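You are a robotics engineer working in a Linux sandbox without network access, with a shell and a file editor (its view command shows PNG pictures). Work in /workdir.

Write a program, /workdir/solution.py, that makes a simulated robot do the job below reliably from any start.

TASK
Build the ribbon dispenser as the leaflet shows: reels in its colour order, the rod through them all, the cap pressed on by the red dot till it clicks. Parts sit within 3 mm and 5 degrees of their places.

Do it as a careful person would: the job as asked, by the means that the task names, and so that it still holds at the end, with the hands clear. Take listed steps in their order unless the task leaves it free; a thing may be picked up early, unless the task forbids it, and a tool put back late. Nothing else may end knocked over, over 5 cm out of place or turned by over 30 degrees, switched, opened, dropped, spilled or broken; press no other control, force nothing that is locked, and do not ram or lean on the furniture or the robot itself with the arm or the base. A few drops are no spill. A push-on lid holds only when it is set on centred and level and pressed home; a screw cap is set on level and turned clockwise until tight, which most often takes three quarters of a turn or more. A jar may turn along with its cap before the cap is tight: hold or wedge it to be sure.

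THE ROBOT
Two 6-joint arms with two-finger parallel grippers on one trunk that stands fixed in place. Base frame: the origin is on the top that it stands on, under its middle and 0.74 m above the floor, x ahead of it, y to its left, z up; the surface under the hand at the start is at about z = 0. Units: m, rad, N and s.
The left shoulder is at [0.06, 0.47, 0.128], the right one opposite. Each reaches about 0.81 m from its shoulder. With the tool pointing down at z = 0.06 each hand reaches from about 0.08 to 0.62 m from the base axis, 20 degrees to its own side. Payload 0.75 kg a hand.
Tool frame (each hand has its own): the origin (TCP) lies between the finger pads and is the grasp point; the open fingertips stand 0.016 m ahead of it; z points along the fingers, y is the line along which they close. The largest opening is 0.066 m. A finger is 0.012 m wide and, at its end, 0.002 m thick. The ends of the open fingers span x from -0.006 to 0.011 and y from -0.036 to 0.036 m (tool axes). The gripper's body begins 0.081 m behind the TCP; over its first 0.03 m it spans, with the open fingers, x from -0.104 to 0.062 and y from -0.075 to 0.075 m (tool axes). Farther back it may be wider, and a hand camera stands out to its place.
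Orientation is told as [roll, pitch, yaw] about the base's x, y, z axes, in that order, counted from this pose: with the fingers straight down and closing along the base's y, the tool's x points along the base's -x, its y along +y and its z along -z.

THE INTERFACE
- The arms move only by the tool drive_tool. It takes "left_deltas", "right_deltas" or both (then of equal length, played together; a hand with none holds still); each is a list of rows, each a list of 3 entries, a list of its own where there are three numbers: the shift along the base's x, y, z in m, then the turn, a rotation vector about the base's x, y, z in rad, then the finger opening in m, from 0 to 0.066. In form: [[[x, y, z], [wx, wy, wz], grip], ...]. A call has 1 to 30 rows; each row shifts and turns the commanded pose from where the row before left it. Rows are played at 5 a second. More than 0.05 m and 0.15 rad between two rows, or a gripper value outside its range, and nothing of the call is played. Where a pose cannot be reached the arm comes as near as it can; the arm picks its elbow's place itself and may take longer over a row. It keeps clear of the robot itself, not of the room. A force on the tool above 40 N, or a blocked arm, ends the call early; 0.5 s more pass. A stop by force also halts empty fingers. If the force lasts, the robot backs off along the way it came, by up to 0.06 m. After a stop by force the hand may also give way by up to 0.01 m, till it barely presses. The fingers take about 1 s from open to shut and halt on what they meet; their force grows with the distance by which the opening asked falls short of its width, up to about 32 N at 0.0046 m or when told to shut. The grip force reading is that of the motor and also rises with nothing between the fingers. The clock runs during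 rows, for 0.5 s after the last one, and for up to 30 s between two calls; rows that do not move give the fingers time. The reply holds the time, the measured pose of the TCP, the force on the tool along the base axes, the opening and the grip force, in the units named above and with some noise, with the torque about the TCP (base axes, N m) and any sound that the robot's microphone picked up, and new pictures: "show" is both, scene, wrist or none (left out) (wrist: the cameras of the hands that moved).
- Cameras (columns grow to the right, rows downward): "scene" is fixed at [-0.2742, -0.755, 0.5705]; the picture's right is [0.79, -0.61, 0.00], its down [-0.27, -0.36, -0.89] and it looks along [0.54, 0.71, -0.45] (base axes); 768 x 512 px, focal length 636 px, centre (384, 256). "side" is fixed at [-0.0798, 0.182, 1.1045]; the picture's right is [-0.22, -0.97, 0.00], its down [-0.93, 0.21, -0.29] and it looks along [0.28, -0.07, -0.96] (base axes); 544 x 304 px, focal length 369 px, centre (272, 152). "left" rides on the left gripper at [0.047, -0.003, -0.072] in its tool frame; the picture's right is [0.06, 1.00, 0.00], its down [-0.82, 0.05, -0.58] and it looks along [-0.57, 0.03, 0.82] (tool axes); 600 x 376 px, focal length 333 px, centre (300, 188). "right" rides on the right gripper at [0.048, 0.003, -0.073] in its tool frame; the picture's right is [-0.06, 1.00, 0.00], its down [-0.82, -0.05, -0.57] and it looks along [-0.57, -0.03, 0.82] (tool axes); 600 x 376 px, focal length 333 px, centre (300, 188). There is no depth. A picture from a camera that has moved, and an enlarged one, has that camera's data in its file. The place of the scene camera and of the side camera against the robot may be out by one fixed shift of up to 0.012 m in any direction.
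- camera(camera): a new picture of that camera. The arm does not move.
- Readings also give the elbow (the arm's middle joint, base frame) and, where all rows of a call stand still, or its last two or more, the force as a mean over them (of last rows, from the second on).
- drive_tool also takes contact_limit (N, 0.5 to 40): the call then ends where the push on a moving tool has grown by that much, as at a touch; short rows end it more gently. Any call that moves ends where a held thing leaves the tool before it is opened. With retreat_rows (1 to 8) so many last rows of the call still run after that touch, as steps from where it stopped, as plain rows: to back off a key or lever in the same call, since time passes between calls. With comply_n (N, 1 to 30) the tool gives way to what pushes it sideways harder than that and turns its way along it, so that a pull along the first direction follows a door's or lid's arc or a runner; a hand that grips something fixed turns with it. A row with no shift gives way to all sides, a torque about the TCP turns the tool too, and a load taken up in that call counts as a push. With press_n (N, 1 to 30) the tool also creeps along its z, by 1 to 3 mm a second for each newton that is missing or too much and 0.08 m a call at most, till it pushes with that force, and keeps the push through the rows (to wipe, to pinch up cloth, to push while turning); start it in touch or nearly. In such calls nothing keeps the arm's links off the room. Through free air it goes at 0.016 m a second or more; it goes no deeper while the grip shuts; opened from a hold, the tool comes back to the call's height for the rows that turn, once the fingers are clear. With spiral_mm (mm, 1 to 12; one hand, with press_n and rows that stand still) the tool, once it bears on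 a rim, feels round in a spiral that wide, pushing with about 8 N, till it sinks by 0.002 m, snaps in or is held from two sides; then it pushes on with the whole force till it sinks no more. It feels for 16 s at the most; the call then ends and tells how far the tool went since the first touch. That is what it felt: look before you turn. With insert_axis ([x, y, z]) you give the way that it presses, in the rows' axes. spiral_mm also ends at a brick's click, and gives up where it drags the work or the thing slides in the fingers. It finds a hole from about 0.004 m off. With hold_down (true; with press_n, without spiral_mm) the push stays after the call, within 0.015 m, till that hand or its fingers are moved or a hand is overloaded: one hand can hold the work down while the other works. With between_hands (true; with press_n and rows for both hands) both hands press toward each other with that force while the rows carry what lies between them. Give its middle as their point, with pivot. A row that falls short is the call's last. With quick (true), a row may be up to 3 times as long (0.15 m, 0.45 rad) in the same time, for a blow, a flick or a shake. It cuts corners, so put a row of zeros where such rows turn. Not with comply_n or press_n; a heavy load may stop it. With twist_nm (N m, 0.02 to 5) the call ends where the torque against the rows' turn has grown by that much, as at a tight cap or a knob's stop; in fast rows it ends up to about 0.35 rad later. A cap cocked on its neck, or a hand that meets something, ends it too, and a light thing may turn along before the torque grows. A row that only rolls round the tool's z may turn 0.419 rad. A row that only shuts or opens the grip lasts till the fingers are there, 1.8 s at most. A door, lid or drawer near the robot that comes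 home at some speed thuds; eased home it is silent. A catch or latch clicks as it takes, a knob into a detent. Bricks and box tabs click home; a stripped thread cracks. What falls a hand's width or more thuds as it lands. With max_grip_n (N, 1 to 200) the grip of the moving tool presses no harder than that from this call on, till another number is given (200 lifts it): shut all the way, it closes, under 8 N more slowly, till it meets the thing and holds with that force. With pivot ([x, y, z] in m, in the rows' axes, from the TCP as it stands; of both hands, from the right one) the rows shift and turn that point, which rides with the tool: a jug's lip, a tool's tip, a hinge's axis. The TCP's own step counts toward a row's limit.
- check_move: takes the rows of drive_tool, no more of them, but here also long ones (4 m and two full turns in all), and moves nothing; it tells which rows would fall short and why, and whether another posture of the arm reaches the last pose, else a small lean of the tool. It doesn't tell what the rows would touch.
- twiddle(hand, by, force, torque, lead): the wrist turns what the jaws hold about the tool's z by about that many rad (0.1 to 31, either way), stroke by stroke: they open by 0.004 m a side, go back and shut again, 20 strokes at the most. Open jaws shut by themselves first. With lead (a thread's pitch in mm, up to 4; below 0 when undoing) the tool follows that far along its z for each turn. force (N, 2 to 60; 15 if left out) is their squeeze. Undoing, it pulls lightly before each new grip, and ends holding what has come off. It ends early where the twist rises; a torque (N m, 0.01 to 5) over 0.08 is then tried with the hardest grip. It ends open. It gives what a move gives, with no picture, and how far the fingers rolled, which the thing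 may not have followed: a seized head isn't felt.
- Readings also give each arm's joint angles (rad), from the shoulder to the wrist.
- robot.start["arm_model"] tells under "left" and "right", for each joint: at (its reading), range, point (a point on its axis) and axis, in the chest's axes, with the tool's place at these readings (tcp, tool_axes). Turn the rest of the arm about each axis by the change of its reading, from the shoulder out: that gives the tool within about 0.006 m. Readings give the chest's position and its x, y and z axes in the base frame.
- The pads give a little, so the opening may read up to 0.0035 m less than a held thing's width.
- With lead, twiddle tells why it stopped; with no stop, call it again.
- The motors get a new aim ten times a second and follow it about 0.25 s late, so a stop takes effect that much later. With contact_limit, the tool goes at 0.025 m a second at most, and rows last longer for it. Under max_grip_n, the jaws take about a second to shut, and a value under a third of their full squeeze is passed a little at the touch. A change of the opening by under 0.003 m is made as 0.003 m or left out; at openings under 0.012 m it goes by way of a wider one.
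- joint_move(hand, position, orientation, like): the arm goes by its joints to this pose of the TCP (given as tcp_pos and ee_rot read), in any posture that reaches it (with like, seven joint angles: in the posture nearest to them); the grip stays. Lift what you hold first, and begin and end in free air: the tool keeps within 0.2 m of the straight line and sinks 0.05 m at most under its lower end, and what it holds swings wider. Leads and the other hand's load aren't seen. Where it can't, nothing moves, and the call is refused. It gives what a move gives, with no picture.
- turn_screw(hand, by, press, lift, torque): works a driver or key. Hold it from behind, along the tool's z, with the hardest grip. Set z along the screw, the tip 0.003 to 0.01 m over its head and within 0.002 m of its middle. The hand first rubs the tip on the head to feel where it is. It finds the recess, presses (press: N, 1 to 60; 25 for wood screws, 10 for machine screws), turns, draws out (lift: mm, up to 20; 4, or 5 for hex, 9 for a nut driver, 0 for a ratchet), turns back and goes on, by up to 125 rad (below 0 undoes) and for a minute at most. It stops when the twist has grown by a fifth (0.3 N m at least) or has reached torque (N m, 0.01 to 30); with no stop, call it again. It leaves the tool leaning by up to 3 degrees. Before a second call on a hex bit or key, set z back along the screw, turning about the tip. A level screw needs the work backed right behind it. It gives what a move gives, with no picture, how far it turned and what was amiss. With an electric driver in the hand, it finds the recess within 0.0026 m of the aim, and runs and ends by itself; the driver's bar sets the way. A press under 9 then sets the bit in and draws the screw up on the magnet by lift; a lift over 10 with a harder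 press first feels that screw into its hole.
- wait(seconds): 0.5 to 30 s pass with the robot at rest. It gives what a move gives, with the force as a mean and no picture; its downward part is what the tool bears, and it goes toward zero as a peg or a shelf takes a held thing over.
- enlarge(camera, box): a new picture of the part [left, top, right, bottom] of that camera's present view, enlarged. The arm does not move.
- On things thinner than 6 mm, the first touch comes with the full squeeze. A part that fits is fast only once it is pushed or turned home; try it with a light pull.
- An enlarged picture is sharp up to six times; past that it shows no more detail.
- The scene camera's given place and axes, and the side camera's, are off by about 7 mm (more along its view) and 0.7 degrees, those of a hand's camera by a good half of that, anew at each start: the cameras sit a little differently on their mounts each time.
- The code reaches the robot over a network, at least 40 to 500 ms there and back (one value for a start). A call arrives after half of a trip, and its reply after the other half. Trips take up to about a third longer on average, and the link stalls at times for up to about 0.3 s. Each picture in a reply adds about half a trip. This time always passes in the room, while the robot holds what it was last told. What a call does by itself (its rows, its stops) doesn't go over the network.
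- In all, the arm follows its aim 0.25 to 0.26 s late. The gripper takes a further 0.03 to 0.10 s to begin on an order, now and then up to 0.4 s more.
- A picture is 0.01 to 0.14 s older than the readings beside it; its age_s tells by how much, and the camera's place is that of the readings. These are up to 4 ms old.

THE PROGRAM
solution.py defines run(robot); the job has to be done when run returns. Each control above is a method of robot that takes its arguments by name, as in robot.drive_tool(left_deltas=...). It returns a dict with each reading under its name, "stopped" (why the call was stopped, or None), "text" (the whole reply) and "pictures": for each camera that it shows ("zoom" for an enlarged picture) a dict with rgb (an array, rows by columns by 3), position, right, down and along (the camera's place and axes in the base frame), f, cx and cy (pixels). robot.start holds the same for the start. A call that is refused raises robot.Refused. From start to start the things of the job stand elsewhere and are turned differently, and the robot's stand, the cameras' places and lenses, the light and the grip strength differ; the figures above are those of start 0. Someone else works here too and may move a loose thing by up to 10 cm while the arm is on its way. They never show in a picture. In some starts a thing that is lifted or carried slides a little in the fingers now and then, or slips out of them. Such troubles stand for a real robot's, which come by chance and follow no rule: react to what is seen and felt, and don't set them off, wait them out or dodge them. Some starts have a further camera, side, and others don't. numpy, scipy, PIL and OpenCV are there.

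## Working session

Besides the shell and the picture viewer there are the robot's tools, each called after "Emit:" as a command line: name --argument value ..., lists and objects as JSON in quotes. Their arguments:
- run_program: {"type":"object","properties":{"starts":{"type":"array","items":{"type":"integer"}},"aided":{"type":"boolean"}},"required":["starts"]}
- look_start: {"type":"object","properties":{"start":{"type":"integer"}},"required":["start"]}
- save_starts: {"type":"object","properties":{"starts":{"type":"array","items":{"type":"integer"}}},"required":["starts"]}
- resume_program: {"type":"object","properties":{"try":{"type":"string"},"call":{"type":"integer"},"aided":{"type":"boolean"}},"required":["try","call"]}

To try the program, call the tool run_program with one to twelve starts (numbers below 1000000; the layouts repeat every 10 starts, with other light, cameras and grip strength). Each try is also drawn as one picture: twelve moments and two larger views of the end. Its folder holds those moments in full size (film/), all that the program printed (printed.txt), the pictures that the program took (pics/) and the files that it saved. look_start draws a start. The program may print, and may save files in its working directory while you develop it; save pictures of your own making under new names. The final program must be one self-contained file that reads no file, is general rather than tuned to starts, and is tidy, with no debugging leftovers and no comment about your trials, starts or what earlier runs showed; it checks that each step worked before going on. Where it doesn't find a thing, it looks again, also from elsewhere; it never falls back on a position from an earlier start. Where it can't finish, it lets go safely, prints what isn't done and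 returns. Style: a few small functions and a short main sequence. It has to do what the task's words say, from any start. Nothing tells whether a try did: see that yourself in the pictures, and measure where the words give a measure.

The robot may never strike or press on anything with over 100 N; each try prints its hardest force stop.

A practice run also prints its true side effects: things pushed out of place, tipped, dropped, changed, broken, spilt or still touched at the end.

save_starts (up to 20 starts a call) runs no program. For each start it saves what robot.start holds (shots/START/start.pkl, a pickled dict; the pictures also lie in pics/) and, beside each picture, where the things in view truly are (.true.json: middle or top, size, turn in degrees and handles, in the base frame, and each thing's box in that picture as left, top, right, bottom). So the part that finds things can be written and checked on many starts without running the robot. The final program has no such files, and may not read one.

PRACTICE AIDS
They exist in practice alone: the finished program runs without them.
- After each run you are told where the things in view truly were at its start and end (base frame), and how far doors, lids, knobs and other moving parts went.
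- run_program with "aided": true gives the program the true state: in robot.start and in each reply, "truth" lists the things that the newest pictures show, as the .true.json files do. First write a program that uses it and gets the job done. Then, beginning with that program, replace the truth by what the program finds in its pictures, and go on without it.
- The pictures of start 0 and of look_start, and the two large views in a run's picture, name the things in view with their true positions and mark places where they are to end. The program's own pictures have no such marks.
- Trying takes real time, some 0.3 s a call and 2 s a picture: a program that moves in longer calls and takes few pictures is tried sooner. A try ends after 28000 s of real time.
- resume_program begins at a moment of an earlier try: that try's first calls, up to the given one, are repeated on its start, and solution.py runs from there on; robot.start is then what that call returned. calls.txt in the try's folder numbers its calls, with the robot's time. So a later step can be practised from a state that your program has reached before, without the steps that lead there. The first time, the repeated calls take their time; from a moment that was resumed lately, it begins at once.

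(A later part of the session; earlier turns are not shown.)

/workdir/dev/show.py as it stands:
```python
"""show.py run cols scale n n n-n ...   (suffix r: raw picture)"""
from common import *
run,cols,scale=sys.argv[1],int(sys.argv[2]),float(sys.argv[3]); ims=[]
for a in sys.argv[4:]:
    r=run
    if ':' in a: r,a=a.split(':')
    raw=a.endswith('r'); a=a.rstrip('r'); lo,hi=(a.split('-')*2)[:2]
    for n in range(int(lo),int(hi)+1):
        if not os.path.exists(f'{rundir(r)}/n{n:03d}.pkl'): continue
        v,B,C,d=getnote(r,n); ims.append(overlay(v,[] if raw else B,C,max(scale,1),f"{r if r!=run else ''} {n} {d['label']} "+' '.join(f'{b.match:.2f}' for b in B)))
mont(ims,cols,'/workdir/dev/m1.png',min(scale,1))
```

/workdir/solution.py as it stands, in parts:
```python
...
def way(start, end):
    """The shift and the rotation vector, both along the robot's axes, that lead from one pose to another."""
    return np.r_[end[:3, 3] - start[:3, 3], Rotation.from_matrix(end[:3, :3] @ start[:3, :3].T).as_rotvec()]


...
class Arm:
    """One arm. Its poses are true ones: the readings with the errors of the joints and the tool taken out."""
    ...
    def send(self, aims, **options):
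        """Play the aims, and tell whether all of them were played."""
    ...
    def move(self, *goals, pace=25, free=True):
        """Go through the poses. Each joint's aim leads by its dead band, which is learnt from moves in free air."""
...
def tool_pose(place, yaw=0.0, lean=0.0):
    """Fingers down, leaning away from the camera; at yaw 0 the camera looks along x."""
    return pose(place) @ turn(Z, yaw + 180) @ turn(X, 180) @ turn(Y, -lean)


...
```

```bash
cd /workdir; cat runs/011_start4/printed.txt
```

```text
zero1 [-0.9 -0.6  0.5  2.3 -1.3 -1.3] [ 0.1  0.1  0.2  2.   0.9 -0.6] 6.2
zero1 [-1.2 -0.5  0.1  2.3 -0.9 -1.6] [ 0.2  0.1  0.3  2.   0.9 -0.6] 7.3
zero1 [-1.1 -0.4 -0.7  2.2 -0.2 -1.3] [ 0.2  0.2  0.5  2.   0.9 -0.6] 8.4
zero1 [-1.8  0.2 -1.4  2.5  0.  -2.1] [ 0.5  0.3  0.5  2.   0.9 -0.6] 9.5
zero1 [-2.1  0.3 -1.8  2.6  0.4 -2.4] [ 0.6  0.3  0.6  2.   0.9 -0.6] 10.6
zero1 [-2.1  0.2 -2.   2.5  0.7 -2.3] [ 0.6  0.3  0.7  2.   0.9 -0.6] 11.6
zero1 [-2.4  0.3 -2.2  2.7  0.8 -2.6] [ 0.7  0.3  0.7  2.   0.9 -0.6] 12.7
zero1 [-2.3  0.5 -2.7  2.5  1.1 -2.4] [ 0.7  0.4  0.8  2.   0.9 -0.6] 13.8
zero1 [-2.3  0.4 -3.   2.5  1.5 -2.3] [ 0.7  0.4  0.9  2.   0.9 -0.6] 14.9
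zero1 [-2.6  0.5 -3.1  2.6  1.5 -2.6] [ 0.8  0.4  0.9  2.   0.9 -0.6] 16.0
zero1 [-2.6  0.4 -3.4  2.6  1.9 -2.6] [ 0.8  0.4  1.   2.   0.9 -0.6] 17.1
zero1 [-3.  -0.5 -1.7  4.  -0.5 -4. ] [ 0.8  0.4  1.   4.   0.9 -0.6] 18.2
zero1 [-1.8 -1.1 -1.4  3.5 -0.5 -2.5] [ 0.4  0.4  1.1  4.   0.9 -0.6] 19.2
zero1 [-1.8 -1.1 -1.4  3.5 -0.5 -2.5] [ 0.4  0.4  1.1  4.   0.9 -0.6] 20.3
zero1 [-1.8 -1.1 -1.4  3.5 -0.5 -2.5] [ 0.4  0.4  1.1  4.   0.9 -0.6] 21.4
zero20 [-1.6 -1.3 -1.8  2.3 -0.3  0.3] [ 0.5  0.4  1.3  4.   0.9 -2.6] 26.3
zero20 [-2.9 -1.2 -2.   5.2  0.9 -2.7] [ 0.5  0.3  1.3  4.   2.7 -1.7] 31.2
zero20 [-2.9 -1.2 -2.3  5.1  1.2 -2.6] [ 0.5  0.3  1.4  4.   2.7 -1.7] 36.1
zero20 [-2.9 -1.2 -2.3  5.1  1.2 -2.6] [ 0.5  0.3  1.4  4.   2.7 -1.7] 40.9
zero20 [-2.9 -1.3 -2.5  5.1  1.6 -2.5] [ 0.5  0.3  1.5  4.   2.7 -1.7] 45.8
zero20 [-2.9 -1.3 -2.5  5.1  1.6 -2.5] [ 0.5  0.3  1.5  4.   2.7 -1.7] 50.7
zero20 [-2.9 -1.3 -2.5  5.1  1.6 -2.5] [ 0.5  0.3  1.5  4.   2.7 -1.7] 55.6
zero20 [-2.9 -1.3 -2.5  5.1  1.6 -2.5] [ 0.5  0.3  1.5  4.   2.7 -1.7] 60.5
zero20 [-2.9 -1.4 -2.8  5.   1.9 -2.4] [ 0.5  0.3  1.6  4.   2.7 -1.7] 65.4
zero20 [-2.9 -1.4 -2.8  5.   1.9 -2.4] [ 0.5  0.3  1.6  4.   2.7 -1.7] 70.2
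tiny1 [-2.9 -1.4 -2.8  5.   1.9 -2.4] [ 0.5  0.3  1.6  4.   2.7 -1.7] 71.3
tiny1 [-2.9 -1.4 -2.8  5.   1.9 -2.4] [ 0.5  0.3  1.6  4.   2.7 -1.7] 72.4
tiny1 [-2.9 -1.4 -2.8  5.   1.9 -2.4] [ 0.5  0.3  1.6  4.   2.7 -1.7] 73.5
tiny1 [-2.9 -1.4 -2.8  5.   1.9 -2.4] [ 0.5  0.3  1.6  4.   2.7 -1.7] 74.6
tiny1 [-2.9 -1.4 -2.8  5.   1.9 -2.4] [ 0.5  0.3  1.6  4.   2.7 -1.7] 75.7
tiny1 [-2.9 -1.4 -2.8  5.   1.9 -2.4] [ 0.5  0.3  1.6  4.   2.7 -1.7] 76.8
tiny1 [-2.9 -1.4 -2.8  5.   1.9 -2.4] [ 0.5  0.3  1.6  4.   2.7 -1.7] 77.8
tiny1 [-2.9 -1.4 -2.8  5.   1.9 -2.4] [ 0.5  0.3  1.6  4.   2.7 -1.7] 78.9
tiny1 [-2.9 -1.4 -2.8  5.   1.9 -2.4] [ 0.5  0.3  1.6  4.   2.7 -1.7] 80.0
tiny1 [-2.9 -1.4 -2.8  5.   1.9 -2.4] [ 0.5  0.3  1.6  4.   2.7 -1.7] 81.1
tiny1 [-2.9 -1.4 -2.8  5.   1.9 -2.4] [ 0.5  0.3  1.6  4.   2.7 -1.7] 82.2
tiny1 [-2.9 -1.4 -2.8  5.   1.9 -2.4] [ 0.5  0.3  1.6  4.   2.7 -1.7] 83.3
tiny1 [-2.9 -1.4 -2.8  5.   1.9 -2.4] [ 0.5  0.3  1.6  4.   2.7 -1.7] 84.4
tiny1 [-2.9 -1.4 -2.8  5.   1.9 -2.4] [ 0.5  0.3  1.6  4.   2.7 -1.7] 85.5
tiny1 [-2.9 -1.4 -2.8  5.   1.9 -2.4] [ 0.5  0.3  1.6  4.   2.7 -1.7] 86.5
tiny1 [-2.9 -1.4 -2.8  5.   1.9 -2.4] [ 0.5  0.3  1.6  4.   2.7 -1.7] 87.6
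tiny1 [-3.4 -1.2 -3.   6.2  2.4 -5.3] [0.5 0.3 1.6 4.  2.7 0.3] 88.7
tiny1 [-3.4 -1.2 -3.   6.2  2.4 -5.3] [0.5 0.3 1.6 4.  2.7 0.3] 89.8
tiny1 [-3.4 -1.2 -3.   6.2  2.4 -5.3] [0.5 0.3 1.6 4.  2.7 0.3] 90.9
tiny1 [-3.4 -1.2 -3.   6.2  2.4 -5.3] [0.5 0.3 1.6 4.  2.7 0.3] 92.0
small1 [-3.8 -1.6 -3.3  6.2  3.1 -5.6] [0.6 0.2 1.8 4.  2.7 0.3] 93.0
small1 [-3.8 -1.6 -3.3  6.2  3.1 -5.6] [0.6 0.2 1.8 4.  2.7 0.3] 94.1
small1 [-3.3 -1.5 -3.7  4.2  2.7 -4.8] [0.8 0.3 1.9 4.  0.9 0.4] 95.2
small1 [-4.  -1.5 -3.7  5.1  2.  -6. ] [1.  0.4 2.  5.  0.9 0.4] 96.3
small1 [-4.3 -1.5 -4.1  5.2  2.4 -6.2] [1.1 0.4 2.1 5.  0.9 0.4] 97.4
small1 [-4.2 -1.3 -4.7  5.   2.7 -6. ] [1.1 0.5 2.2 5.  0.9 0.4] 98.5
small1 [-4.8 -0.4 -6.   5.3  3.3 -6.6] [1.4 0.7 2.3 5.  0.9 0.4] 99.5
small1 [-4.8 -0.3 -5.8  5.3  3.  -6.7] [1.4 0.7 2.2 5.  0.9 0.4] 100.6
small1 [-5.1 -0.3 -6.2  5.4  3.4 -6.9] [1.5 0.7 2.3 5.  0.9 0.4] 101.8
small1 [-5.2  0.1 -6.6  5.5  3.5 -7.1] [1.6 0.8 2.3 5.  0.9 0.4] 102.9
small1 [-5.2  0.  -6.9  5.4  3.8 -7. ] [1.6 0.8 2.4 5.  0.9 0.4] 104.0
small1 [-5.5  0.  -7.2  5.5  4.2 -7.3] [1.7 0.8 2.5 5.  0.9 0.4] 105.1
small1 [-5.6  0.6 -8.5  5.4  4.9 -7.1] [1.8 1.  2.7 5.  0.9 0.4] 106.2
small1 [-4.3  0.3 -8.6  2.5  4.1 -4.2] [ 1.8  1.1  2.8  5.  -0.9 -0.4] 107.3
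small1 [-4.  -0.7 -8.1  2.2  4.6 -3.6] [ 1.6  0.9  3.   5.  -0.9 -0.4] 108.4
small1 [-4.8 -1.1 -7.1  4.4  2.5 -6.7] [ 1.7  1.   3.   7.  -0.9  0.6] 109.4
small1 [-4.8 -1.1 -7.1  4.4  2.5 -6.7] [ 1.7  1.   3.   7.  -0.9  0.6] 110.5
small1 [-4.7 -0.8 -7.4  4.3  2.5 -6.6] [ 1.7  1.1  3.   7.  -0.9  0.6] 111.6
small1 [-4.7 -0.8 -7.4  4.3  2.5 -6.6] [ 1.7  1.1  3.   7.  -0.9  0.6] 112.7
small1 [-4.8 -0.1 -8.2  6.6  3.6 -8. ] [1.4 1.3 3.  7.  0.9 1.4] 113.8
mm1 [-4.3 -0.7 -7.5  5.8  4.2 -7.1] [1.2 1.  2.9 6.  0.9 1.4] 115.0
mm1 [-3.4 -0.8 -7.7  4.4  4.  -3.6] [ 1.1  1.1  3.   6.   0.9 -0.6] 116.0
mm1 [-3.3 -0.4 -7.8  4.4  3.7 -3.6] [ 1.1  1.2  2.9  6.   0.9 -0.6] 117.1
mm1 [-3.7 -0.  -8.6  5.4  4.5 -6.3] [1.1 1.3 3.  6.  0.9 1.4] 118.2
mm1 [-4.   0.1 -8.8  5.6  4.6 -6.6] [1.2 1.3 3.  6.  0.9 1.4] 119.3
mm1 [-3.9  0.3 -9.4  5.5  5.  -6.4] [1.2 1.4 3.1 6.  0.9 1.4] 120.4
mm1 [-3.9  0.3 -9.4  5.5  5.  -6.4] [1.2 1.4 3.1 6.  0.9 1.4] 121.5
mm1 [-4.   0.1 -8.8  5.6  4.6 -6.6] [1.2 1.3 3.  6.  0.9 1.4] 122.6
mm1 [-4.1 -0.1 -8.2  5.7  4.3 -6.9] [1.2 1.2 2.9 6.  0.9 1.4] 123.7
mm1 [-4.1 -0.1 -8.2  5.7  4.3 -6.9] [1.2 1.2 2.9 6.  0.9 1.4] 124.7
mm1 [-3.1  0.9 -9.8  2.9  7.2 -3.1] [1.1 1.1 2.8 3.  0.9 0.4] 125.8
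mm1 [-2.8  0.8 -9.7  2.3  6.9 -1.7] [ 1.1  1.1  2.8  3.   0.9 -0.6] 126.9
mm1 [-3.1  0.9 -9.8  2.4  7.  -2. ] [ 1.2  1.1  2.8  3.   0.9 -0.6] 128.0
mm1 [-3.8 -0.  -8.6  4.   5.  -3.7] [ 1.3  1.1  2.9  5.   0.9 -0.6] 129.1
mm1 [-3.7  0.2 -9.2  3.9  5.3 -3.4] [ 1.3  1.2  3.   5.   0.9 -0.6] 130.2
mm1 [-3.7  0.2 -9.2  3.9  5.3 -3.4] [ 1.3  1.2  3.   5.   0.9 -0.6] 131.2
mm1 [ -3.4   1.  -10.    2.5   7.   -2.3] [ 1.3  1.1  2.8  3.   0.9 -0.6] 132.4
mm1 [ -4.2   1.3 -10.3   3.8   7.6  -5.6] [1.4 1.1 2.8 3.  0.9 1.4] 133.5
mm1 [ -4.2   1.4 -10.1   3.9   7.3  -5.7] [1.4 1.1 2.7 3.  0.9 1.4] 134.6
mm1 [-4.5  0.8 -8.8  4.9  4.8 -5.8] [1.5 1.2 2.7 5.  0.9 0.4] 135.7
zero1 [-4.3  0.5 -8.1  4.9  4.3 -5.7] [1.4 1.1 2.6 5.  0.9 0.4] 136.8
zero1 [-4.2  1.7 -9.3  4.   6.3 -6. ] [1.4 1.1 2.4 3.  0.9 1.4] 137.9
zero1 [-4.7  1.9 -9.6  4.3  6.5 -6.6] [1.6 1.1 2.4 3.  0.9 1.4] 138.9
zero1 [-4.4  1.9 -9.2  4.2  6.1 -6.4] [1.5 1.1 2.3 3.  0.9 1.4] 140.0
zero1 [-4.4  2.  -9.   4.3  5.8 -6.5] [1.5 1.1 2.2 3.  0.9 1.4] 141.1
zero1 [-4.3  1.6 -8.5  4.2  5.7 -6.3] [1.4 1.  2.2 3.  0.9 1.4] 142.2
zero1 [-4.3  1.6 -8.3  4.3  5.3 -6.4] [1.4 1.  2.1 3.  0.9 1.4] 143.3
zero1 [-4.3  1.6 -8.3  4.3  5.3 -6.4] [1.4 1.  2.1 3.  0.9 1.4] 144.4
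zero1 [-4.3  1.7 -8.   4.3  5.  -6.5] [1.4 1.  2.  3.  0.9 1.4] 145.5
zero1 [-4.3  1.7 -8.   4.3  5.  -6.5] [1.4 1.  2.  3.  0.9 1.4] 146.5
outback [ -4.2   8.5 -17.1   3.9   7.3  -5.7] [2.2 3.1 2.4 3.  0.9 1.4] 148.0
outback [ -7.4   7.7 -18.3   4.9   8.7  -5.4] [ 3.3  2.8  3.1  4.   1.8 -2.2] 149.5
outback [-13.7   7.9 -16.2   5.8   6.6 -13.8] [ 5.6  1.9  2.4  4.  -0.9 -1.4] 151.0
outback [-10.7   8.1 -18.    3.9   9.8 -11.4] [ 4.6  2.1  2.7  2.  -0.9  0.6] 152.5
outback [ -5.7   7.8 -13.2   4.    5.   -2.3] [ 2.6  2.3  1.4  2.   2.7 -3.7] 154.0
outback [ -4.4   8.2 -18.9   4.3   7.3  -0.4] [ 2.4  3.5  3.2  5.   2.7 -3.7] 155.4
outback [ -3.6   8.7 -18.8   1.3   5.5   2.9] [ 2.7  3.7  3.   5.   0.9 -5.6] 156.9
outback [  0.6   9.6 -14.2  -0.3   1.2   7.9] [ 1.2  3.7  1.2  3.   1.8 -6.2] 158.4
outback [ -1.4   9.3 -14.2   0.7   3.    6.3] [ 1.7  3.2  1.2  2.   2.7 -6.7] 159.9
outback [ -4.9   8.7 -19.    2.8   9.7  -0. ] [ 2.6  3.   2.8  2.   2.7 -3.7] 161.4
outback [ -4.1   8.1 -16.6   1.8   7.3   2.9] [ 2.4  2.8  2.3  2.   2.7 -5.7] 162.9
outback [ -6.3   9.1 -20.7   1.8   7.2   1.3] [ 3.7  3.6  3.4  5.   0.9 -6.6] 164.4
outback [ -5.7   9.2 -20.2  -0.1   9.3   3. ] [ 3.5  3.1  3.   2.   0.9 -6.6] 165.9
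outback [ -9.1   9.1 -16.4   2.1   6.2  -2. ] [ 4.4  2.4  1.9  2.   0.9 -6.6] 167.3
outback [ -7.6   8.6 -12.1   0.6   6.2  -2.1] [ 3.6  1.4  0.5 -2.   0.9 -4.6] 168.8
outback0 [ -7.8   8.1 -14.5   2.6   5.5  -3.1] [ 3.7  2.2  1.7  2.   0.9 -4.6] 172.3
outback0 [ -7.6   8.7 -18.    2.    8.3  -2.1] [ 3.8  2.6  2.5  2.   0.9 -4.6] 175.8
outback0 [ -7.2   7.6 -10.7   2.6   4.4  -4.9] [ 3.2  1.5  0.6  0.   0.9 -2.6] 179.3
outback0 [ -7.    7.2 -12.2  -1.1   7.1  -0.3] [ 3.5  1.2  1.  -2.   0.  -5. ] 182.8
outback0 [ -6.7   6.2 -10.9   2.3   5.8  -2.2] [ 2.9  1.3  1.1  0.   1.8 -4.2] 186.2
outback0 [ -8.4   6.9 -15.3   3.7   5.8  -4. ] [ 3.8  2.3  2.5  4.   0.9 -4.6] 189.7
outback0 [ -6.6   6.5 -16.3   3.6   7.2  -4. ] [ 3.1  2.5  2.9  4.   0.9 -2.6] 193.2
outback0 [ -7.9   9.7 -18.5   2.8   7.   -3. ] [ 4.   3.   2.4  3.   0.9 -4.6] 196.7
outback0 [ -4.9   9.5 -16.8   1.1   5.8   0.6] [ 3.   3.   1.9  2.   0.9 -4.6] 200.2
outback0 [ -6.1   9.8 -17.3   2.7   9.   -1.4] [ 3.   2.6  1.8  0.   2.7 -3.7] 203.7
outback0 [ -3.8   9.5 -11.8   2.4   3.4  -0. ] [ 2.1  2.4  0.3  0.   2.7 -3.7] 207.2
outback0 [ -4.3   8.6 -13.    1.5   2.9   2.2] [ 2.6  2.6  1.1  2.   1.8 -6.2] 210.7
outback0 [ -7.6   8.2 -17.3   2.8   5.   -0.9] [ 3.9  3.   2.7  5.   0.9 -6.6] 214.1
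outback0 [ -7.5   9.  -17.    3.1   7.4  -4.8] [ 3.6  2.6  2.1  2.   0.9 -2.6] 217.6
outback0 [ -6.1   8.7 -16.9   1.5   7.   -0.6] [ 3.3  2.7  2.2  2.   0.9 -4.6] 221.1
limit [ -6.8   9.8 -17.    0.8   7.9  -0.9] [ 3.6  2.5  1.7  0.   0.9 -4.6] 222.9
limit [ -7.4   9.6 -17.2   2.2   8.8  -2.3] [ 3.6  2.4  1.8  0.   1.8 -4.2] 224.7
limit [ -2.4   9.4 -19.9   0.7   6.8   5.4] [ 2.3  3.9  3.   4.   1.8 -6.2] 226.5
limit [ -3.6  10.6 -24.2   0.3   8.6   5. ] [ 3.1  4.5  3.9  5.   0.9 -6.6] 228.2
limit [ -5.4  11.1 -17.4   2.2   2.9   0.2] [ 3.4  3.7  1.7  4.   0.9 -5.6] 230.0
limit [ -6.3  10.3 -15.3   2.9   4.2   0.5] [ 3.3  2.9  1.2  2.   2.7 -6.7] 231.8
limit [ -6.6  10.5 -21.4  -0.1  11.2   3.1] [ 3.8  3.   2.7  0.   1.8 -7.2] 233.6
limit [ -6.3  10.5 -23.3   1.5   9.5   0.8] [ 3.8  3.9  3.6  4.   0.9 -5.6] 235.4
limit [ -7.    9.1 -19.8   3.3  10.3  -1.3] [ 3.4  2.9  2.9  2.   2.7 -4.7] 237.2
limit [ -7.3  10.6 -19.7   1.4  10.1  -0.6] [ 3.8  2.8  2.2  0.   1.8 -5.2] 239.0
limit [ -9.2   9.7 -15.5   2.1   9.1  -4.2] [ 4.1  1.7  1.1 -2.   1.8 -4.2] 240.7
limit [ -7.    9.8 -17.4   0.8   8.3  -1.1] [ 3.7  2.5  1.8  0.   0.9 -4.6] 242.5
limit [ -5.3   9.2 -13.2   0.6   6.6  -0. ] [ 2.8  1.9  0.6 -2.   1.8 -4.2] 244.3
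limit [ -4.9   9.2 -20.7   2.    8.4  -0.2] [ 3.   3.6  3.3  4.   0.9 -3.6] 246.1
limit [ -3.6   9.3 -14.7   1.4   6.2   2.2] [ 2.2  2.6  1.2  0.   2.7 -4.7] 247.9
quick [ -5.7   9.1 -13.6   2.6   3.5  -0.6] [ 3.   2.6  1.1  2.   1.8 -5.2] 249.4
quick [ -1.    8.9 -18.9   0.    7.1   6.1] [ 1.7  3.7  2.8  3.   1.8 -5.2] 250.8
quick [ -1.    8.5 -13.    0.4   2.5   5. ] [ 1.5  3.   1.1  2.   1.8 -5.2] 252.3
quick [ -3.3   9.1 -18.1   1.3   6.6   3.1] [ 2.4  3.4  2.5  3.   1.8 -5.2] 253.8
quick [ -3.    8.9 -15.1   1.    4.6   3.1] [ 2.2  3.   1.6  2.   1.8 -5.2] 255.3
quick [ -3.5   9.4 -18.8   0.2   6.5   3.7] [ 2.7  3.5  2.6  3.   0.9 -5.6] 256.8
quick [ -3.4   8.6 -15.2   1.1   5.    2.7] [ 2.3  2.9  1.7  2.   1.8 -5.2] 258.3
quick [ -4.7   9.  -17.2   0.8   8.8   1.1] [ 2.7  2.6  2.   0.   1.8 -4.2] 259.8
quick [ -7.4   9.1 -16.4   1.8   6.1  -1.2] [ 3.8  2.6  1.9  2.   0.9 -5.6] 261.2
quick [ -7.7   8.9 -16.6   3.    4.8  -2.2] [ 3.9  2.9  2.2  4.   0.9 -5.6] 262.7
quick [ -7.4   9.2 -15.7   0.7   7.1  -0.7] [ 3.8  2.2  1.5  0.   0.9 -5.6] 264.2
quick [ -9.2   8.9 -15.4   1.6   7.4  -2.8] [ 4.3  1.9  1.5  0.   0.9 -5.6] 265.7
quick [ -6.3   9.7 -14.1   0.8   5.   -2.8] [ 3.4  2.3  0.9 -0.  -0.  -3. ] 267.2
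quick [ -1.7   9.5 -16.3   1.4   2.    3.2] [ 2.   3.9  2.   5.   0.9 -4.6] 268.7
quick [ -2.2   9.  -17.1   0.4   3.    5.4] [ 2.3  3.8  2.4  5.   0.9 -6.6] 270.2
comply [ -2.8   9.9 -17.8   0.7   3.9   3.7] [ 2.5  3.8  2.2  4.   0.9 -5.6] 271.6
comply [ -3.8  10.  -16.8   1.3   3.1   2.2] [ 2.8  3.6  1.9  4.   0.9 -5.6] 273.1
comply [ -1.8  10.9 -14.8   1.3   0.    2.7] [ 2.1  3.9  1.   4.   0.9 -4.6] 274.6
comply [ -3.2  11.9 -15.1   2.7   2.1   1.4] [ 2.3  3.6  0.6  2.   2.7 -4.7] 276.1
comply [ -3.8  11.6 -15.8   2.9   3.2   0.8] [ 2.5  3.5  0.9  2.   2.7 -4.7] 277.6
comply [ -2.2  10.8 -14.6   1.1  -0.1   3.4] [ 2.3  3.8  1.   4.   0.9 -5.6] 279.1
comply [ -2.4  11.  -15.5   1.    0.6   3.3] [ 2.4  3.9  1.2  4.   0.9 -5.6] 280.6
comply [ -3.4  10.1 -17.    3.4   4.    1.3] [ 2.3  3.7  1.9  4.   2.7 -4.7] 282.1
comply [ -2.9  10.1 -16.2   1.    2.3   3.2] [ 2.5  3.7  1.7  4.   0.9 -5.6] 283.5
comply [ -2.9  10.2 -16.    1.1   2.    3.1] [ 2.5  3.7  1.6  4.   0.9 -5.6] 285.0
comply [ -2.   10.5 -16.7   1.6   1.5   2.6] [ 2.2  4.1  1.8  5.   0.9 -4.6] 286.5
comply [ -1.8   9.9 -15.    0.2   0.8   5.4] [ 2.2  3.7  1.4  4.   0.9 -6.6] 288.0
comply [ -2.8  10.2 -13.9   0.9   1.8   3.8] [ 2.3  3.2  0.8  2.   1.8 -6.2] 289.5
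comply [ -1.5  10.6 -14.9   1.1   2.7   3.2] [ 1.8  3.5  1.   2.   1.8 -4.2] 291.0
comply [ -3.1  10.7 -15.8   0.8   3.3   3.8] [ 2.5  3.4  1.2  2.   1.8 -6.2] 292.4
```

```bash
cd /workdir; cut -c1-200 runs/008_start8/printed.txt | grep -v "line up" | sed -n 9,120p
```

```text
[c34 t74] #9 cheek ['CHEEK 0.77/75 [-5.6 -0.2  3.   0.   0.4  3.7]']
[c34 t74] #10 cheek ['CHEEK 0.80/77 [ 0.2  0.6 -2.7 -0.2  0.9 22.2]']
[c35 t74] lean 20
[c40 t85] #11 pick cheek ['CHEEK 0.80/197 [ 0.9  2.3 -2.8  0.5  1.6  0.6]']
[c51 t107] grip 54.7 33.1 [ 0.4  -0.3  -0.29  0.12  0.01  0.68]
[c59 t123] #12 watch ['BASE 0.89/171 [ 1.3  2.7  0.  -0.2 -0.6 -0.1]', 'CHEEK 0.77/240 [-0.   0.1  0.4  0.  -0.7  1. ]']
[c67 t136] #13 watch ['BASE 0.90/187 [ 0.  -0.1  0.4  0.2  0.1 -0. ]', 'CHEEK 0.79/241 [ 0.   0.  -0.   0.  -0.7 -0.9]']
[c72 t144] #14 watch ['BASE 0.89/170 [ 0.2 -0.1  0.1 -0.  -0.1 -0.1]', 'CHEEK 0.82/240 [-0.  -0.   0.   0.   0.1  0.5]']
[c80 t157] #15 watch ['BASE 0.95/201 [ 1.2  0.1  0.1 -0.   0.1 -0.1]', 'CHEEK 0.83/234 [ 0.1  0.  -0.   0.2 -0.2 -0.5]']
[c88 t170] #16 watch ['BASE 0.95/197 [ 1.1 -0.4  0.1 -0.  -0.1 -0.1]', 'CHEEK 0.80/237 [ 0.  -0.  -0.  -0.2  0.   0. ]']
[c96 t183] #17 watch ['BASE 0.91/192 [-0.3  1.1 -0.4  0.5  0.2  0.8]', 'CHEEK 0.81/231 [-0.  -0.   0.   0.1  0.  -0. ]']
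[c104 t196] #18 watch ['BASE 0.92/200 [ 1.2 -0.6  0.2 -0.4 -0.2 -0.7]', 'CHEEK 0.79/234 [ 0.  -0.   0.  -0.   0.1 -0. ]']
[c105 t199] down [ 0.29 -0.54  6.35  0.02  0.11 -0.14] [1.0, -2.0, -0.9]
[c106 t199] #19 watch ['BASE 0.88/220 [-0.  -0.6  0.3 -0.1 -0.2 -0. ]', 'CHEEK 0.83/194 [ 0.   0.  -0.   0.   0.2  0.2]']
[c106 t199] seen [ 0.53 -0.06  6.38  0.15  0.55  0.11]
[c107 t202] home [ 0.09  0.77  0.18  0.16  0.14 -0.29] [1.2, 6.9, 0.3]
[c108 t204] home [ 0.01  0.5  -0.32  0.05  0.25 -0.31] [2.1, 12.5, 3.5]
[c109 t205] home [-0.04  0.29 -0.32  0.05  0.14 -0.43] [0.4, -5.5, -2.3]
[c113 t211] #20 watch ['BASE 0.93/123 [-0.7 -0.8 -0.8  0.2  0.4  0.1]', 'CHEEK 0.89/132']
[c113 t211] placed cheek [ 0.02  0.12 -1.22 -0.19  0.03 -0.5 ]
[c114 t211] lean 20
[c119 t222] #21 pick cheek ['CHEEK 0.82/202 [1.6 3.1 2.  0.2 0.1 1.7]']
[c128 t239] grip 54.9 33.4 [-0.38 -0.75 -0.57 -0.04  0.01 -0.24]
[c133 t249] #22 watch ['BASE 0.89/156 [ 0.4  1.7  0.7  0.2  0.4 -0.4]', 'CHEEK 0.94/59', 'CHEEK 0.26/251 [ 2.1 -0.  -0.8  0.   2.1 -1.4]']
[c141 t262] #23 watch ['BASE 0.74/163 [-0.3  0.2 -0.1  0.4 -0.1 -0.1]', 'CHEEK 0.99/62', 'CHEEK 0.26/246 [ 1.1 -0.1  0.7  0.3 -0.7 -0.7]']
[c149 t275] #24 watch ['BASE 0.76/193 [ 0.3  0.4  0.3 -0.1  0.   0.1]', 'CHEEK 0.99/84', 'CHEEK 0.30/240 [-0.6 -0.8 -2.1 -1.2 -2.2 -0.6]']
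[c157 t288] #25 watch ['BASE 0.95/201 [ 0.9  0.1 -0.3 -0.6 -0.  -0.1]', 'CHEEK 0.98/86', 'CHEEK 0.79/234 [-0.9  0.3 -2.2 -1.2 -9.9  0.1]']
[c165 t302] #26 watch ['BASE 0.90/159 [ 0.3  0.1  0.2  0.1 -0.1 -0.1]', 'CHEEK 0.97/46', 'CHEEK 0.79/202 [ -2.4   0.    1.7  -0.  -10.3  -1.1]']
[c173 t316] #27 watch ['BASE 0.99/148 [-0.7 -0.3 -0.2  0.4 -0.2  0.3]', 'CHEEK 0.00/0', 'CHEEK 0.79/204 [-1.3 -0.2  0.8 -0.  -6.5 -1. ]']
[c174 t320] down [-2.01  0.01  8.23 -0.53  0.54 -0.52] [2.1, 4.5, 3.2]
[c175 t320] #28 watch ['BASE 0.89/167 [ 2.1  1.3 -0.5 -1.  -0.4 -0.6]', 'CHEEK 0.00/0', 'CHEEK 0.89/202 [ -3.1  -0.1   1.2   1.1 -11.3  -1.3]']
[c175 t320] seen [ -6.88  -1.58   9.58   1.52 -10.35  -1.27]
[c183 t334] #29 watch ['BASE 0.94/193 [-1.  -0.6  0.8  0.3  0.2  0.7]', 'CHEEK 0.00/0', 'CHEEK 0.84/201 [-1.1  0.  -0.   0.1 -3.6 -0. ]']
[c191 t347] #30 watch ['BASE 0.99/173 [-1.  -0.1  0.6  0.2  0.2  0.3]', 'CHEEK 0.00/0', 'CHEEK 0.81/204 [ 0.8  0.1 -0.4 -0.7 -0.2  2.3]']
[c199 t360] #31 watch ['BASE 0.98/184 [-1.9 -0.4 -0.5 -0.1 -0.1 -0.1]', 'CHEEK 0.00/0', 'CHEEK 0.82/200 [ 0.1  0.1 -0.2  0.5  1.2  0.1]']
[c207 t374] #32 watch ['BASE 0.96/176 [-1.5 -0.2 -0.3 -0.1 -0.   0.3]', 'CHEEK 0.00/0', 'CHEEK 0.83/201 [-0.1 -0.   0.  -0.   0.   0.1]']
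[c208 t376] down [-0.04  0.61  8.79  0.19  0.29 -0.15] [-2.3, 0.0, 1.6]
[c209 t376] #33 watch ['BASE 0.94/234 [-0.4  1.2  0.7  0.1  0.2 -0.5]', 'CHEEK 0.00/0', 'CHEEK 0.84/172 [-0.9 -0.1  0.6  0.3 -1.8 -1.2]']
[c209 t376] seen [-0.87  0.08  8.93  0.4  -1.7  -0.84]
[c217 t390] #34 watch ['BASE 0.96/197 [-0.6 -0.1 -0.4  0.  -0.1 -0.1]', 'CHEEK 0.00/0', 'CHEEK 0.83/203 [ 0.8  0.1 -0.6 -0.2  1.6  0.8]']
[c225 t403] #35 watch ['BASE 0.97/181 [-0.7 -0.5 -0.  -0.1  0.1  0.1]', 'CHEEK 0.00/0', 'CHEEK 0.82/202 [ 0.   0.   0.1 -0.3 -0.9  0.8]']
[c233 t416] #36 watch ['BASE 0.96/184 [-1.6  0.7 -0.   0.2 -0.1  0.3]', 'CHEEK 0.00/0', 'CHEEK 0.81/201 [-0.  -0.   0.1  0.6 -0.4 -0.7]']
[c241 t429] #37 watch ['BASE 0.96/184 [-2.4  0.8  0.4  0.1  0.1 -0.1]', 'CHEEK 0.00/0', 'CHEEK 0.83/201 [ 0.  -0.  -0.1 -0.3  1.   0.3]']
[c242 t432] down [-0.05  0.09  7.76  0.16  0.16  0.19] [-1.8, -3.8, -1.4]
[c243 t432] #38 watch ['BASE 0.96/228 [-0.2  0.2 -0.3 -0.3  0.  -0.3]', 'CHEEK 0.00/0', 'CHEEK 0.88/173 [-1.  -0.1  0.7  0.4 -2.  -2.1]']
[c243 t432] seen [-0.9  -0.11  8.8   0.86 -1.82 -1.63]
[c251 t445] #39 watch ['BASE 0.96/188 [-0.7  0.  -0.   0.1 -0.1  0.2]', 'CHEEK 0.00/0', 'CHEEK 0.84/201 [ 0.8 -0.1 -0.6 -0.   1.2 -0.7]']
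[c259 t458] #40 watch ['BASE 0.98/171 [-1.1 -0.   0.5  0.2  0.   0.4]', 'CHEEK 0.00/0', 'CHEEK 0.80/200 [-0.  -0.1  0.1 -0.1 -0.8 -0.2]']
[c267 t472] #41 watch ['BASE 0.96/174 [-1.3  0.2 -0.5 -0.1 -0.1  0.6]', 'CHEEK 0.00/0', 'CHEEK 0.83/200 [-0.  -0.  -0.   0.2  0.1 -0.3]']
[c275 t485] #42 watch ['BASE 0.98/169 [-1.9  1.2  0.3  0.2  0.1  0.6]', 'CHEEK 0.00/0', 'CHEEK 0.82/200 [-0.  -0.  -0.1  0.1  0.6 -0.2]']
[c276 t488] down [ 0.14  0.18  7.8  -0.07  0.19 -0.11] [-2.4, -2.6, 1.5]
[c277 t488] #43 watch ['BASE 0.95/220 [-0.2 -0.6 -0.2 -0.3 -0.   0.7]', 'CHEEK 0.00/0', 'CHEEK 0.86/168 [-0.7  0.   0.6 -0.2 -1.5  0.2]']
[c277 t488] seen [-0.2  -0.4   8.56  0.1  -1.34 -0.52]
[c285 t500] #44 watch ['BASE 0.96/186 [-1.2  0.3 -0.2  0.1 -0.1  0.8]', 'CHEEK 0.00/0', 'CHEEK 0.84/199 [ 0.6 -0.1 -0.6  0.3  1.3 -0.6]']
[c293 t514] #45 watch ['BASE 0.97/205 [-1.1  0.2  0.  -0.1  0.   0.3]', 'CHEEK 0.00/0', 'CHEEK 0.83/200 [-0.3  0.   0.1  0.1  0.6  0.7]']
[c301 t527] #46 watch ['BASE 0.97/184 [-0.5  0.  -0.   0.1  0.   0.3]', 'CHEEK 0.00/0', 'CHEEK 0.85/201 [ 0.4  0.2 -0.3 -0.7  0.3  2.6]']
[c309 t540] #47 watch ['BASE 0.96/175 [-1.2  0.2  0.3  0.1  0.1  0.3]', 'CHEEK 0.00/0', 'CHEEK 0.85/199 [-0.   0.1  0.1 -0.  -0.5  0.6]']
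[c310 t543] down [-0.07 -0.14  7.97  0.18  0.2   0.14] [-0.7, -0.9, -1.4]
[c311 t543] #48 watch ['BASE 0.96/222 [-0.7  0.3 -0.1 -0.1  0.  -0.3]', 'CHEEK 0.00/0', 'CHEEK 0.83/169 [-0.8 -0.2  0.6  0.6 -1.9 -2.3]']
[c311 t543] seen [-0.28 -0.36  8.76  0.89 -1.68 -1.87]
[c319 t556] #49 watch ['BASE 0.97/192 [-0.9 -0.1  0.2 -0.1 -0.1  0.3]', 'CHEEK 0.00/0', 'CHEEK 0.82/199 [ 0.7 -0.1 -0.5  0.3  0.3 -1. ]']
[c327 t569] #50 watch ['BASE 0.96/185 [-2.1  0.5 -0.2  0.2 -0.   0.4]', 'CHEEK 0.00/0', 'CHEEK 0.81/197 [-0.  -0.  -0.1  0.1  1.  -0.5]']
[c335 t582] #51 watch ['BASE 0.98/168 [-1.2  0.  -0.2 -0.2 -0.   0.6]', 'CHEEK 0.00/0', 'CHEEK 0.79/198 [ 0.1  0.1 -0.3 -0.4  2.   1.6]']
[c343 t596] #52 watch ['BASE 0.96/167 [-0.4  0.   0.   0.   0.1  0.1]', 'CHEEK 0.00/0', 'CHEEK 0.85/199 [-0.   0.2  0.1 -0.7 -0.9  2. ]']
[c344 t614]   << drive_tool {'the right tool went since the first touch': [0.0, -0.0008, -0.0049]}
[c344 t614] time_s: 614.3
left_tcp_pos: [0.2371, 0.4387, 0.2904]
left_ee_rot: [-0.031, -0.014, -1.604]
left_force: [0.3, 0.0, 0.5]
left_mean force: [0.01, 0.01, 0.01]
left_moment: [-0.01, -0.01, 0.0]
left_opening: 0.0659
left_gripper_force: 0.1
left_joint angles: [0.155, -0.546, 0.0, 1.866, 0.017, 1.852, -1.445]
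left_elbow: [-0.044, 0.4861, 0.4149]
right_tcp_pos: [0.1795, -0.0312, 0.0447]
right_ee_rot: [-0.145, -1.075, 2.108]
right_force: [-2.4, 0.1, 9.9]
right_mean force: [-1.28, -0.17, 9.76]
right_moment: [0.24, 0.39, 0.08]
right_opening: 0.0547
right_gripper_force: 33.3
right_joint angles: [0.981, 0.363, 0.0, 2.182, 1.777, 0.833, -2.548]
right_elbow: [0.1501, -0.3349, 0.3872]
right joints allow a turn about the tool's z of: [5.585, -0.349]
the right tool went since the first touch: [0.0, -0.0008, -0.0049]
chest position: [0.0001, 0.0, 0.1279]
chest axes: [[1.0, 0.0, 0.0], [0.0, 1.0, 0.0], [0.0, 0.0, 1.0]]
[c345 t617] home [-1.15  3.3   4.24  0.57  0.49 -0.74] [-2.9, 2.7, 11.7]
[c346 t619] home [-1.42  3.11  3.25  0.42  0.75 -0.71] [-3.2, 8.8, 11.0]
[c347 t621] home [-1.05  2.78  1.92  0.17  0.55 -0.73] [-0.5, 7.9, 8.2]
[c351 t627] #53 watch ['BASE 0.96/172 [ 2.6  0.4  0.9 -0.1  0.5  1. ]', 'CHEEK 0.00/0', 'CHEEK 0.46/122']
[c351 t627] placed cheek [-1.05  2.78  1.92  0.17  0.55 -0.73]
[c359 t645] #54 red reel ['REEL 1.00/119 [  0.4   0.4  -5.3  -0.2  -0.6 -20.6]']
[c359 t645] #55 yellow reel ['REEL 0.92/103 [ 0.3  1.4 12.9  0.2 -2.  -0.6]']
[c359 t645] #56 green reel ['REEL 1.00/122 [ -0.8  -0.3  -1.3  -0.1  -0.9 -20.4]']
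[c359 t645] #57 blue reel ['REEL 0.98/122 [ 0.7 -1.7  3.5 -0.2  0.8 -1.3]']
[c360 t645] lean 20
[c363 t654] #58 pick blue reel ['REEL 0.97/328 [-0.  -0.  -3.5 -0.1  0.5  0.4]']
[c372 t671] grip 54.2 32.6 [-0.04  0.26 -0.08 -0.05 -0.13 -0.15]
[c376 t680] #59 watch ['BASE 0.75/120 [ 1.6 -1.1 -0.  -0.  -0.3 -0.5]', 'CHEEK 0.00/0', 'CHEEK 0.08/42', 'REEL 0.91/414 [-0.7  0.   1.1 -1.6 -0.1 -0.4]']
[c384 t695] #60 watch ['BASE 0.60/167 [-0.5  0.2  0.1  0.1 -0.1 -0.1]', 'CHEEK 0.00/0', 'CHEEK 0.12/25', 'REEL 0.19/392 [-0.8 -0.5 -0.3 -0.2  3.9  0.9]']
[c392 t708] #61 watch ['BASE 0.59/177 [-0.3  0.2  0.1  0.  -0.  -0. ]', 'CHEEK 0.00/0', 'CHEEK 0.00/0', 'REEL 0.19/396 [-1.1  0.   0.1 -0.   2.6 -0.8]']
[c407 t736]   << drive_tool {'stopped': 'stopped in row 3 (left hand): the force on the tool passed its limit at 42 N (the readings are from after the stop); the commanded pose is now the measured one
Not done: the left arm was stopped: stopped in row 3 (left hand): the force on the tool passed its limit at 42 N (the readings are from after the stop); the commanded pose is now the measured one
```

```bash
cd /workdir/dev; python3 show.py 008_start8 3 1 21 22 22r 25 26 28 33 43 53
```

```text
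(no output)
```

View /workdir/dev/m1.png

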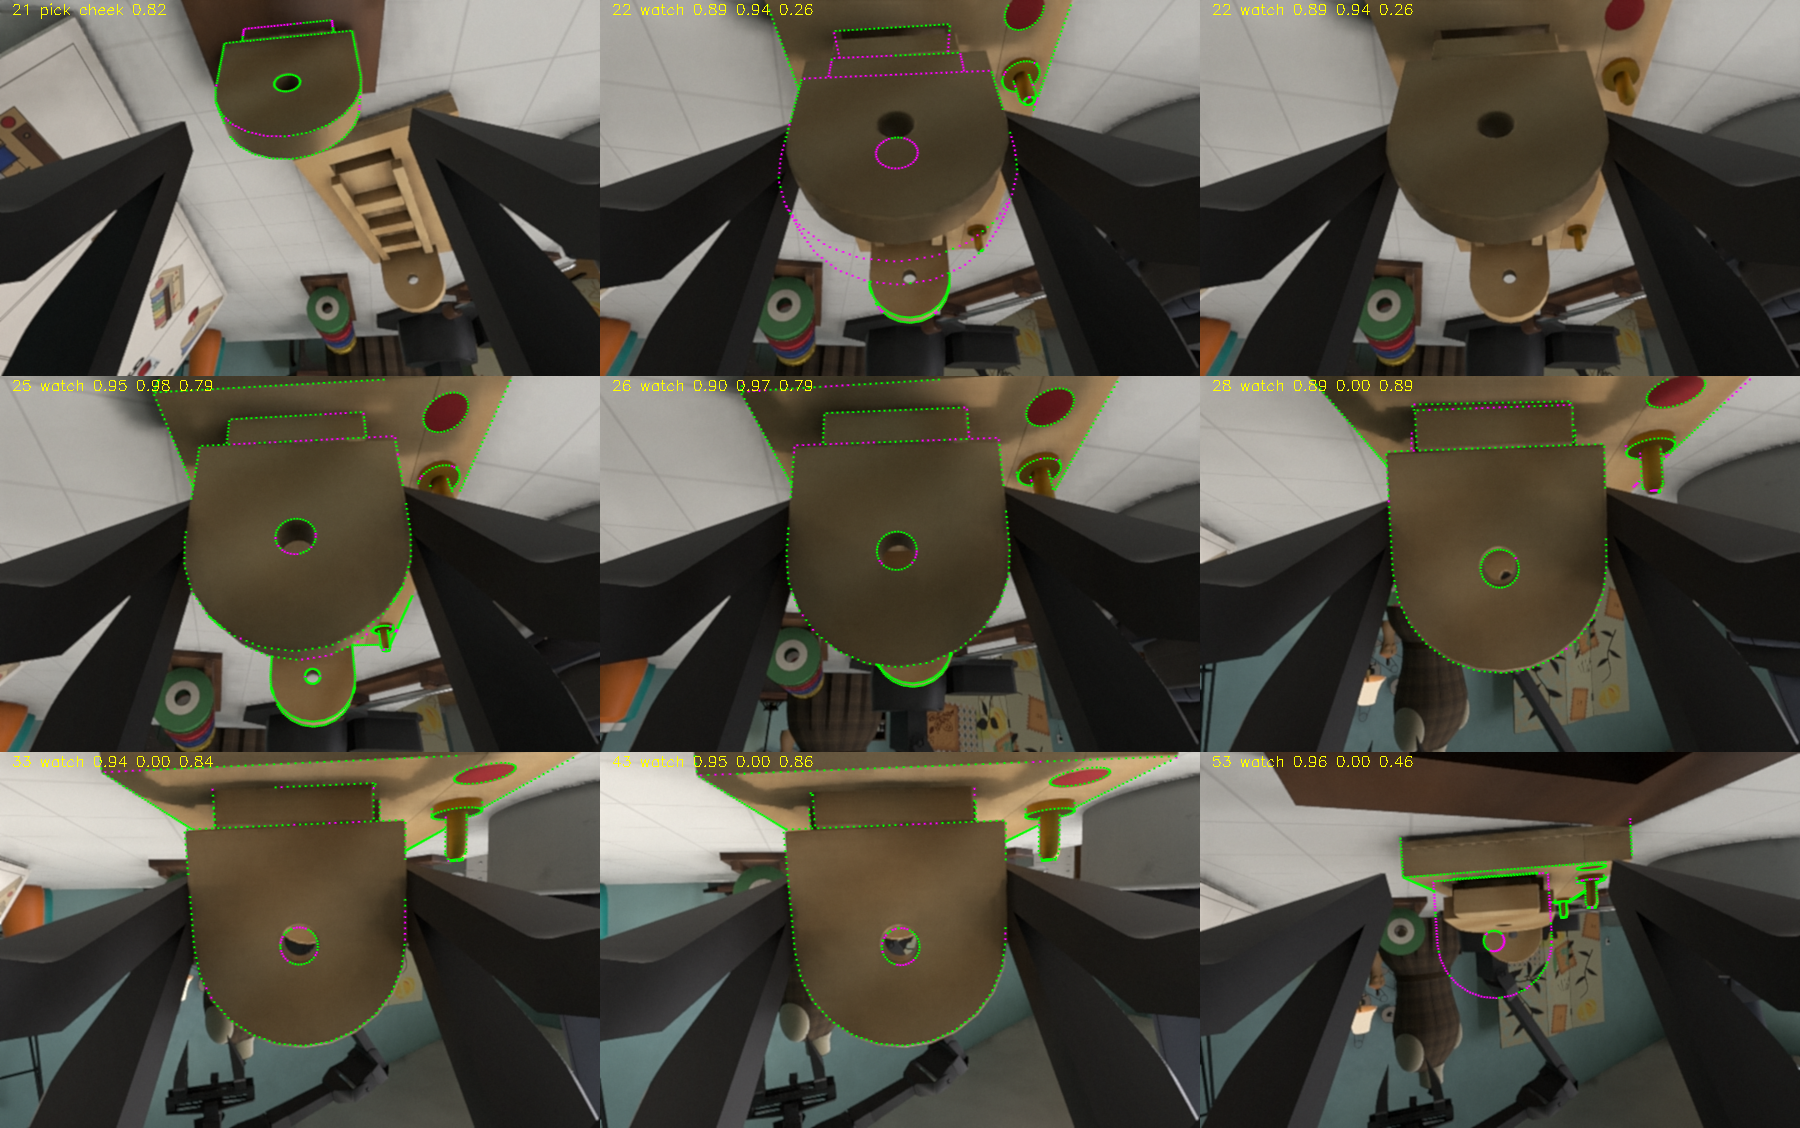

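```bash
cd /workdir; cat src/[a-g]_*.py > solution.py; cat >> solution.py <<'E'

import pickle
def note(*a): pass
np.set_printoptions(precision=2, suppress=True, linewidth=200)
def run(robot):
    a = Arm(robot, 'right'); L = {}
    a.move(tool_pose((180, -80, 170), 90, 25))
    q0 = a.joints; T0 = a.at; c = a.aim
    d = np.array([-15, -50, -30, 10, 25, -10]) / 1000
    def series(tag, aims, n=12, **kw):
        out = []; t0 = a.reply['time_s']
        for i in range(n):
            a.send([c + d] * 3); a.send(aims, **kw)
            out.append(np.r_[way(T0, a.at)[:3], (a.joints - c) * 1e3])
        out = np.array(out); L[tag] = out
        print(tag, 'mean', out.mean(0), 'sd', out.std(0), (a.reply['time_s'] - t0) / n)
    ramp = lambda n: [c + d * (1 - k / n) for k in range(1, n + 1)]
    series('plain3', ramp(3))
    series('plain3+3', ramp(3) + [c] * 3)
    series('plain25', ramp(25))
    series('plainslowend', [c + d * k for k in np.r_[0.6, 0.3, 0.15, np.linspace(0.1, 0, 15)]])
    series('comply3', ramp(3), comply_n=30)
    series('comply3+3', ramp(3) + [c] * 3, comply_n=30)
    series('comply25', ramp(25), comply_n=30)
    series('limit3', ramp(3), contact_limit=25)
    pickle.dump(L, open('exp.pkl', 'wb'))
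E
```

```text
(no output)
```

Emit:
run_program --starts '[4]' --aided true

```text
start 4: the program ran to its end; ended at 454 s after 193 calls; force stops 0; side effects: none; picture: runs/012_start4/film.png
truly, at the start (base frame, m): dispenser base middle [0.173, -0.049, 0.018], turned -73.0 degrees; dispenser cheek middle [0.267, -0.218, 0.043], turned -98.0 degrees; dispenser cheek middle [0.258, -0.277, 0.043], turned -98.0 degrees; red satin reel middle [0.178, 0.183, 0.038], turned -75.0 degrees; yellow satin reel middle [0.147, 0.3, 0.038], turned -75.0 degrees; green satin reel middle [0.193, 0.125, 0.038], turned -75.0 degrees; blue satin reel middle [0.162, 0.241, 0.038], turned -75.0 degrees; guide bar middle [0.244, -0.376, 0.024], turned -98.0 degrees; reel rod middle [0.028, 0.206, 0.024], turned 24.0 degrees; red rod cap middle [0.075, -0.286, 0.02], turned 73.0 degrees; parts board middle [0.253, -0.312, 0.009], turned -98.0 degrees; orange overlock cone middle [0.53, 0.455, 0.051], turned -90.0 degrees; reel cradle middle [0.17, 0.212, 0.008], turned -75.0 degrees; teal overlock cone middle [0.55, 0.53, 0.051], turned -90.0 degrees; cap rest middle [0.075, -0.286, 0.006], turned -107.0 degrees
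truly, at the end (base frame, m): dispenser base middle [0.173, -0.049, 0.018], turned -73.0 degrees; dispenser cheek middle [0.267, -0.218, 0.043], turned -98.0 degrees; dispenser cheek middle [0.258, -0.277, 0.043], turned -98.0 degrees; red satin reel middle [0.178, 0.183, 0.038], turned -75.0 degrees; yellow satin reel middle [0.147, 0.3, 0.038], turned -75.0 degrees; green satin reel middle [0.193, 0.125, 0.038], turned -75.0 degrees; blue satin reel middle [0.162, 0.241, 0.038], turned -75.0 degrees; guide bar middle [0.244, -0.376, 0.024], turned -98.0 degrees; reel rod middle [0.028, 0.206, 0.024], turned 24.0 degrees; red rod cap middle [0.075, -0.286, 0.02], turned 73.0 degrees; parts board middle [0.253, -0.312, 0.009], turned -98.0 degrees; cap rest middle [0.075, -0.286, 0.006], turned -107.0 degrees; leaflet middle [0.467, -0.025, 0.133], turned -81.0 degrees; reel cradle middle [0.17, 0.212, 0.008], turned -75.0 degrees; orange overlock cone middle [0.53, 0.455, 0.051], turned -90.0 degrees; rod rest middle [0.031, 0.202, 0.012], turned -66.0 degrees
plain3 mean [  2.52   1.96   9.71  -6.46 -11.99  -8.84   9.08   3.82  -9.46] sd [0.65 0.88 0.86 2.71 2.39 3.77 2.72 2.79 5.11] 3.0
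plain3+3 mean [  2.31   1.08   7.96  -8.61 -11.79  -3.46  14.25   1.82 -16.27] sd [0.89 0.56 0.67 3.26 1.69 1.96 2.83 3.36 3.27] 3.566666666666667
plain25 mean [  0.67   1.1    7.09  -4.47  -9.    -5.62  12.2    7.94 -18.71] sd [1.3  0.49 0.88 3.52 2.3  1.64 2.92 3.53 2.2 ] 7.383333333333333
plainslowend mean [  1.12   0.28   5.55  -8.81  -5.48  -5.9   18.01  13.52 -27.32] sd [1.45 0.36 0.85 6.78 2.63 2.1  9.06 2.88 8.51] 5.983333333333334
comply3 mean [  4.24  -1.73   5.39 -24.81  -8.82   0.32  36.52  11.59 -48.52] sd [1.74 1.11 1.55 5.48 2.56 5.3  2.64 5.74 6.14] 2.974999999999999
comply3+3 mean [  1.25  -0.48   3.15 -16.22  -5.38   3.78  36.2    5.76 -43.63] sd [0.67 0.86 1.33 2.06 3.19 6.22 2.42 6.   3.06] 3.5666666666666678
comply25 mean [  0.39  -0.98   5.88 -15.41  -6.12  -6.71  34.57  24.42 -44.81] sd [0.94 0.55 1.45 3.21 1.78 6.86 3.59 8.67 3.25] 7.391666666666666
limit3 mean [ -1.83  -0.58   7.1   -6.34  -5.5  -13.83  23.44  34.75 -36.89] sd [0.69 0.77 0.87 2.38 2.66 3.68 2.18 2.72 4.09] 3.5666666666666678
```

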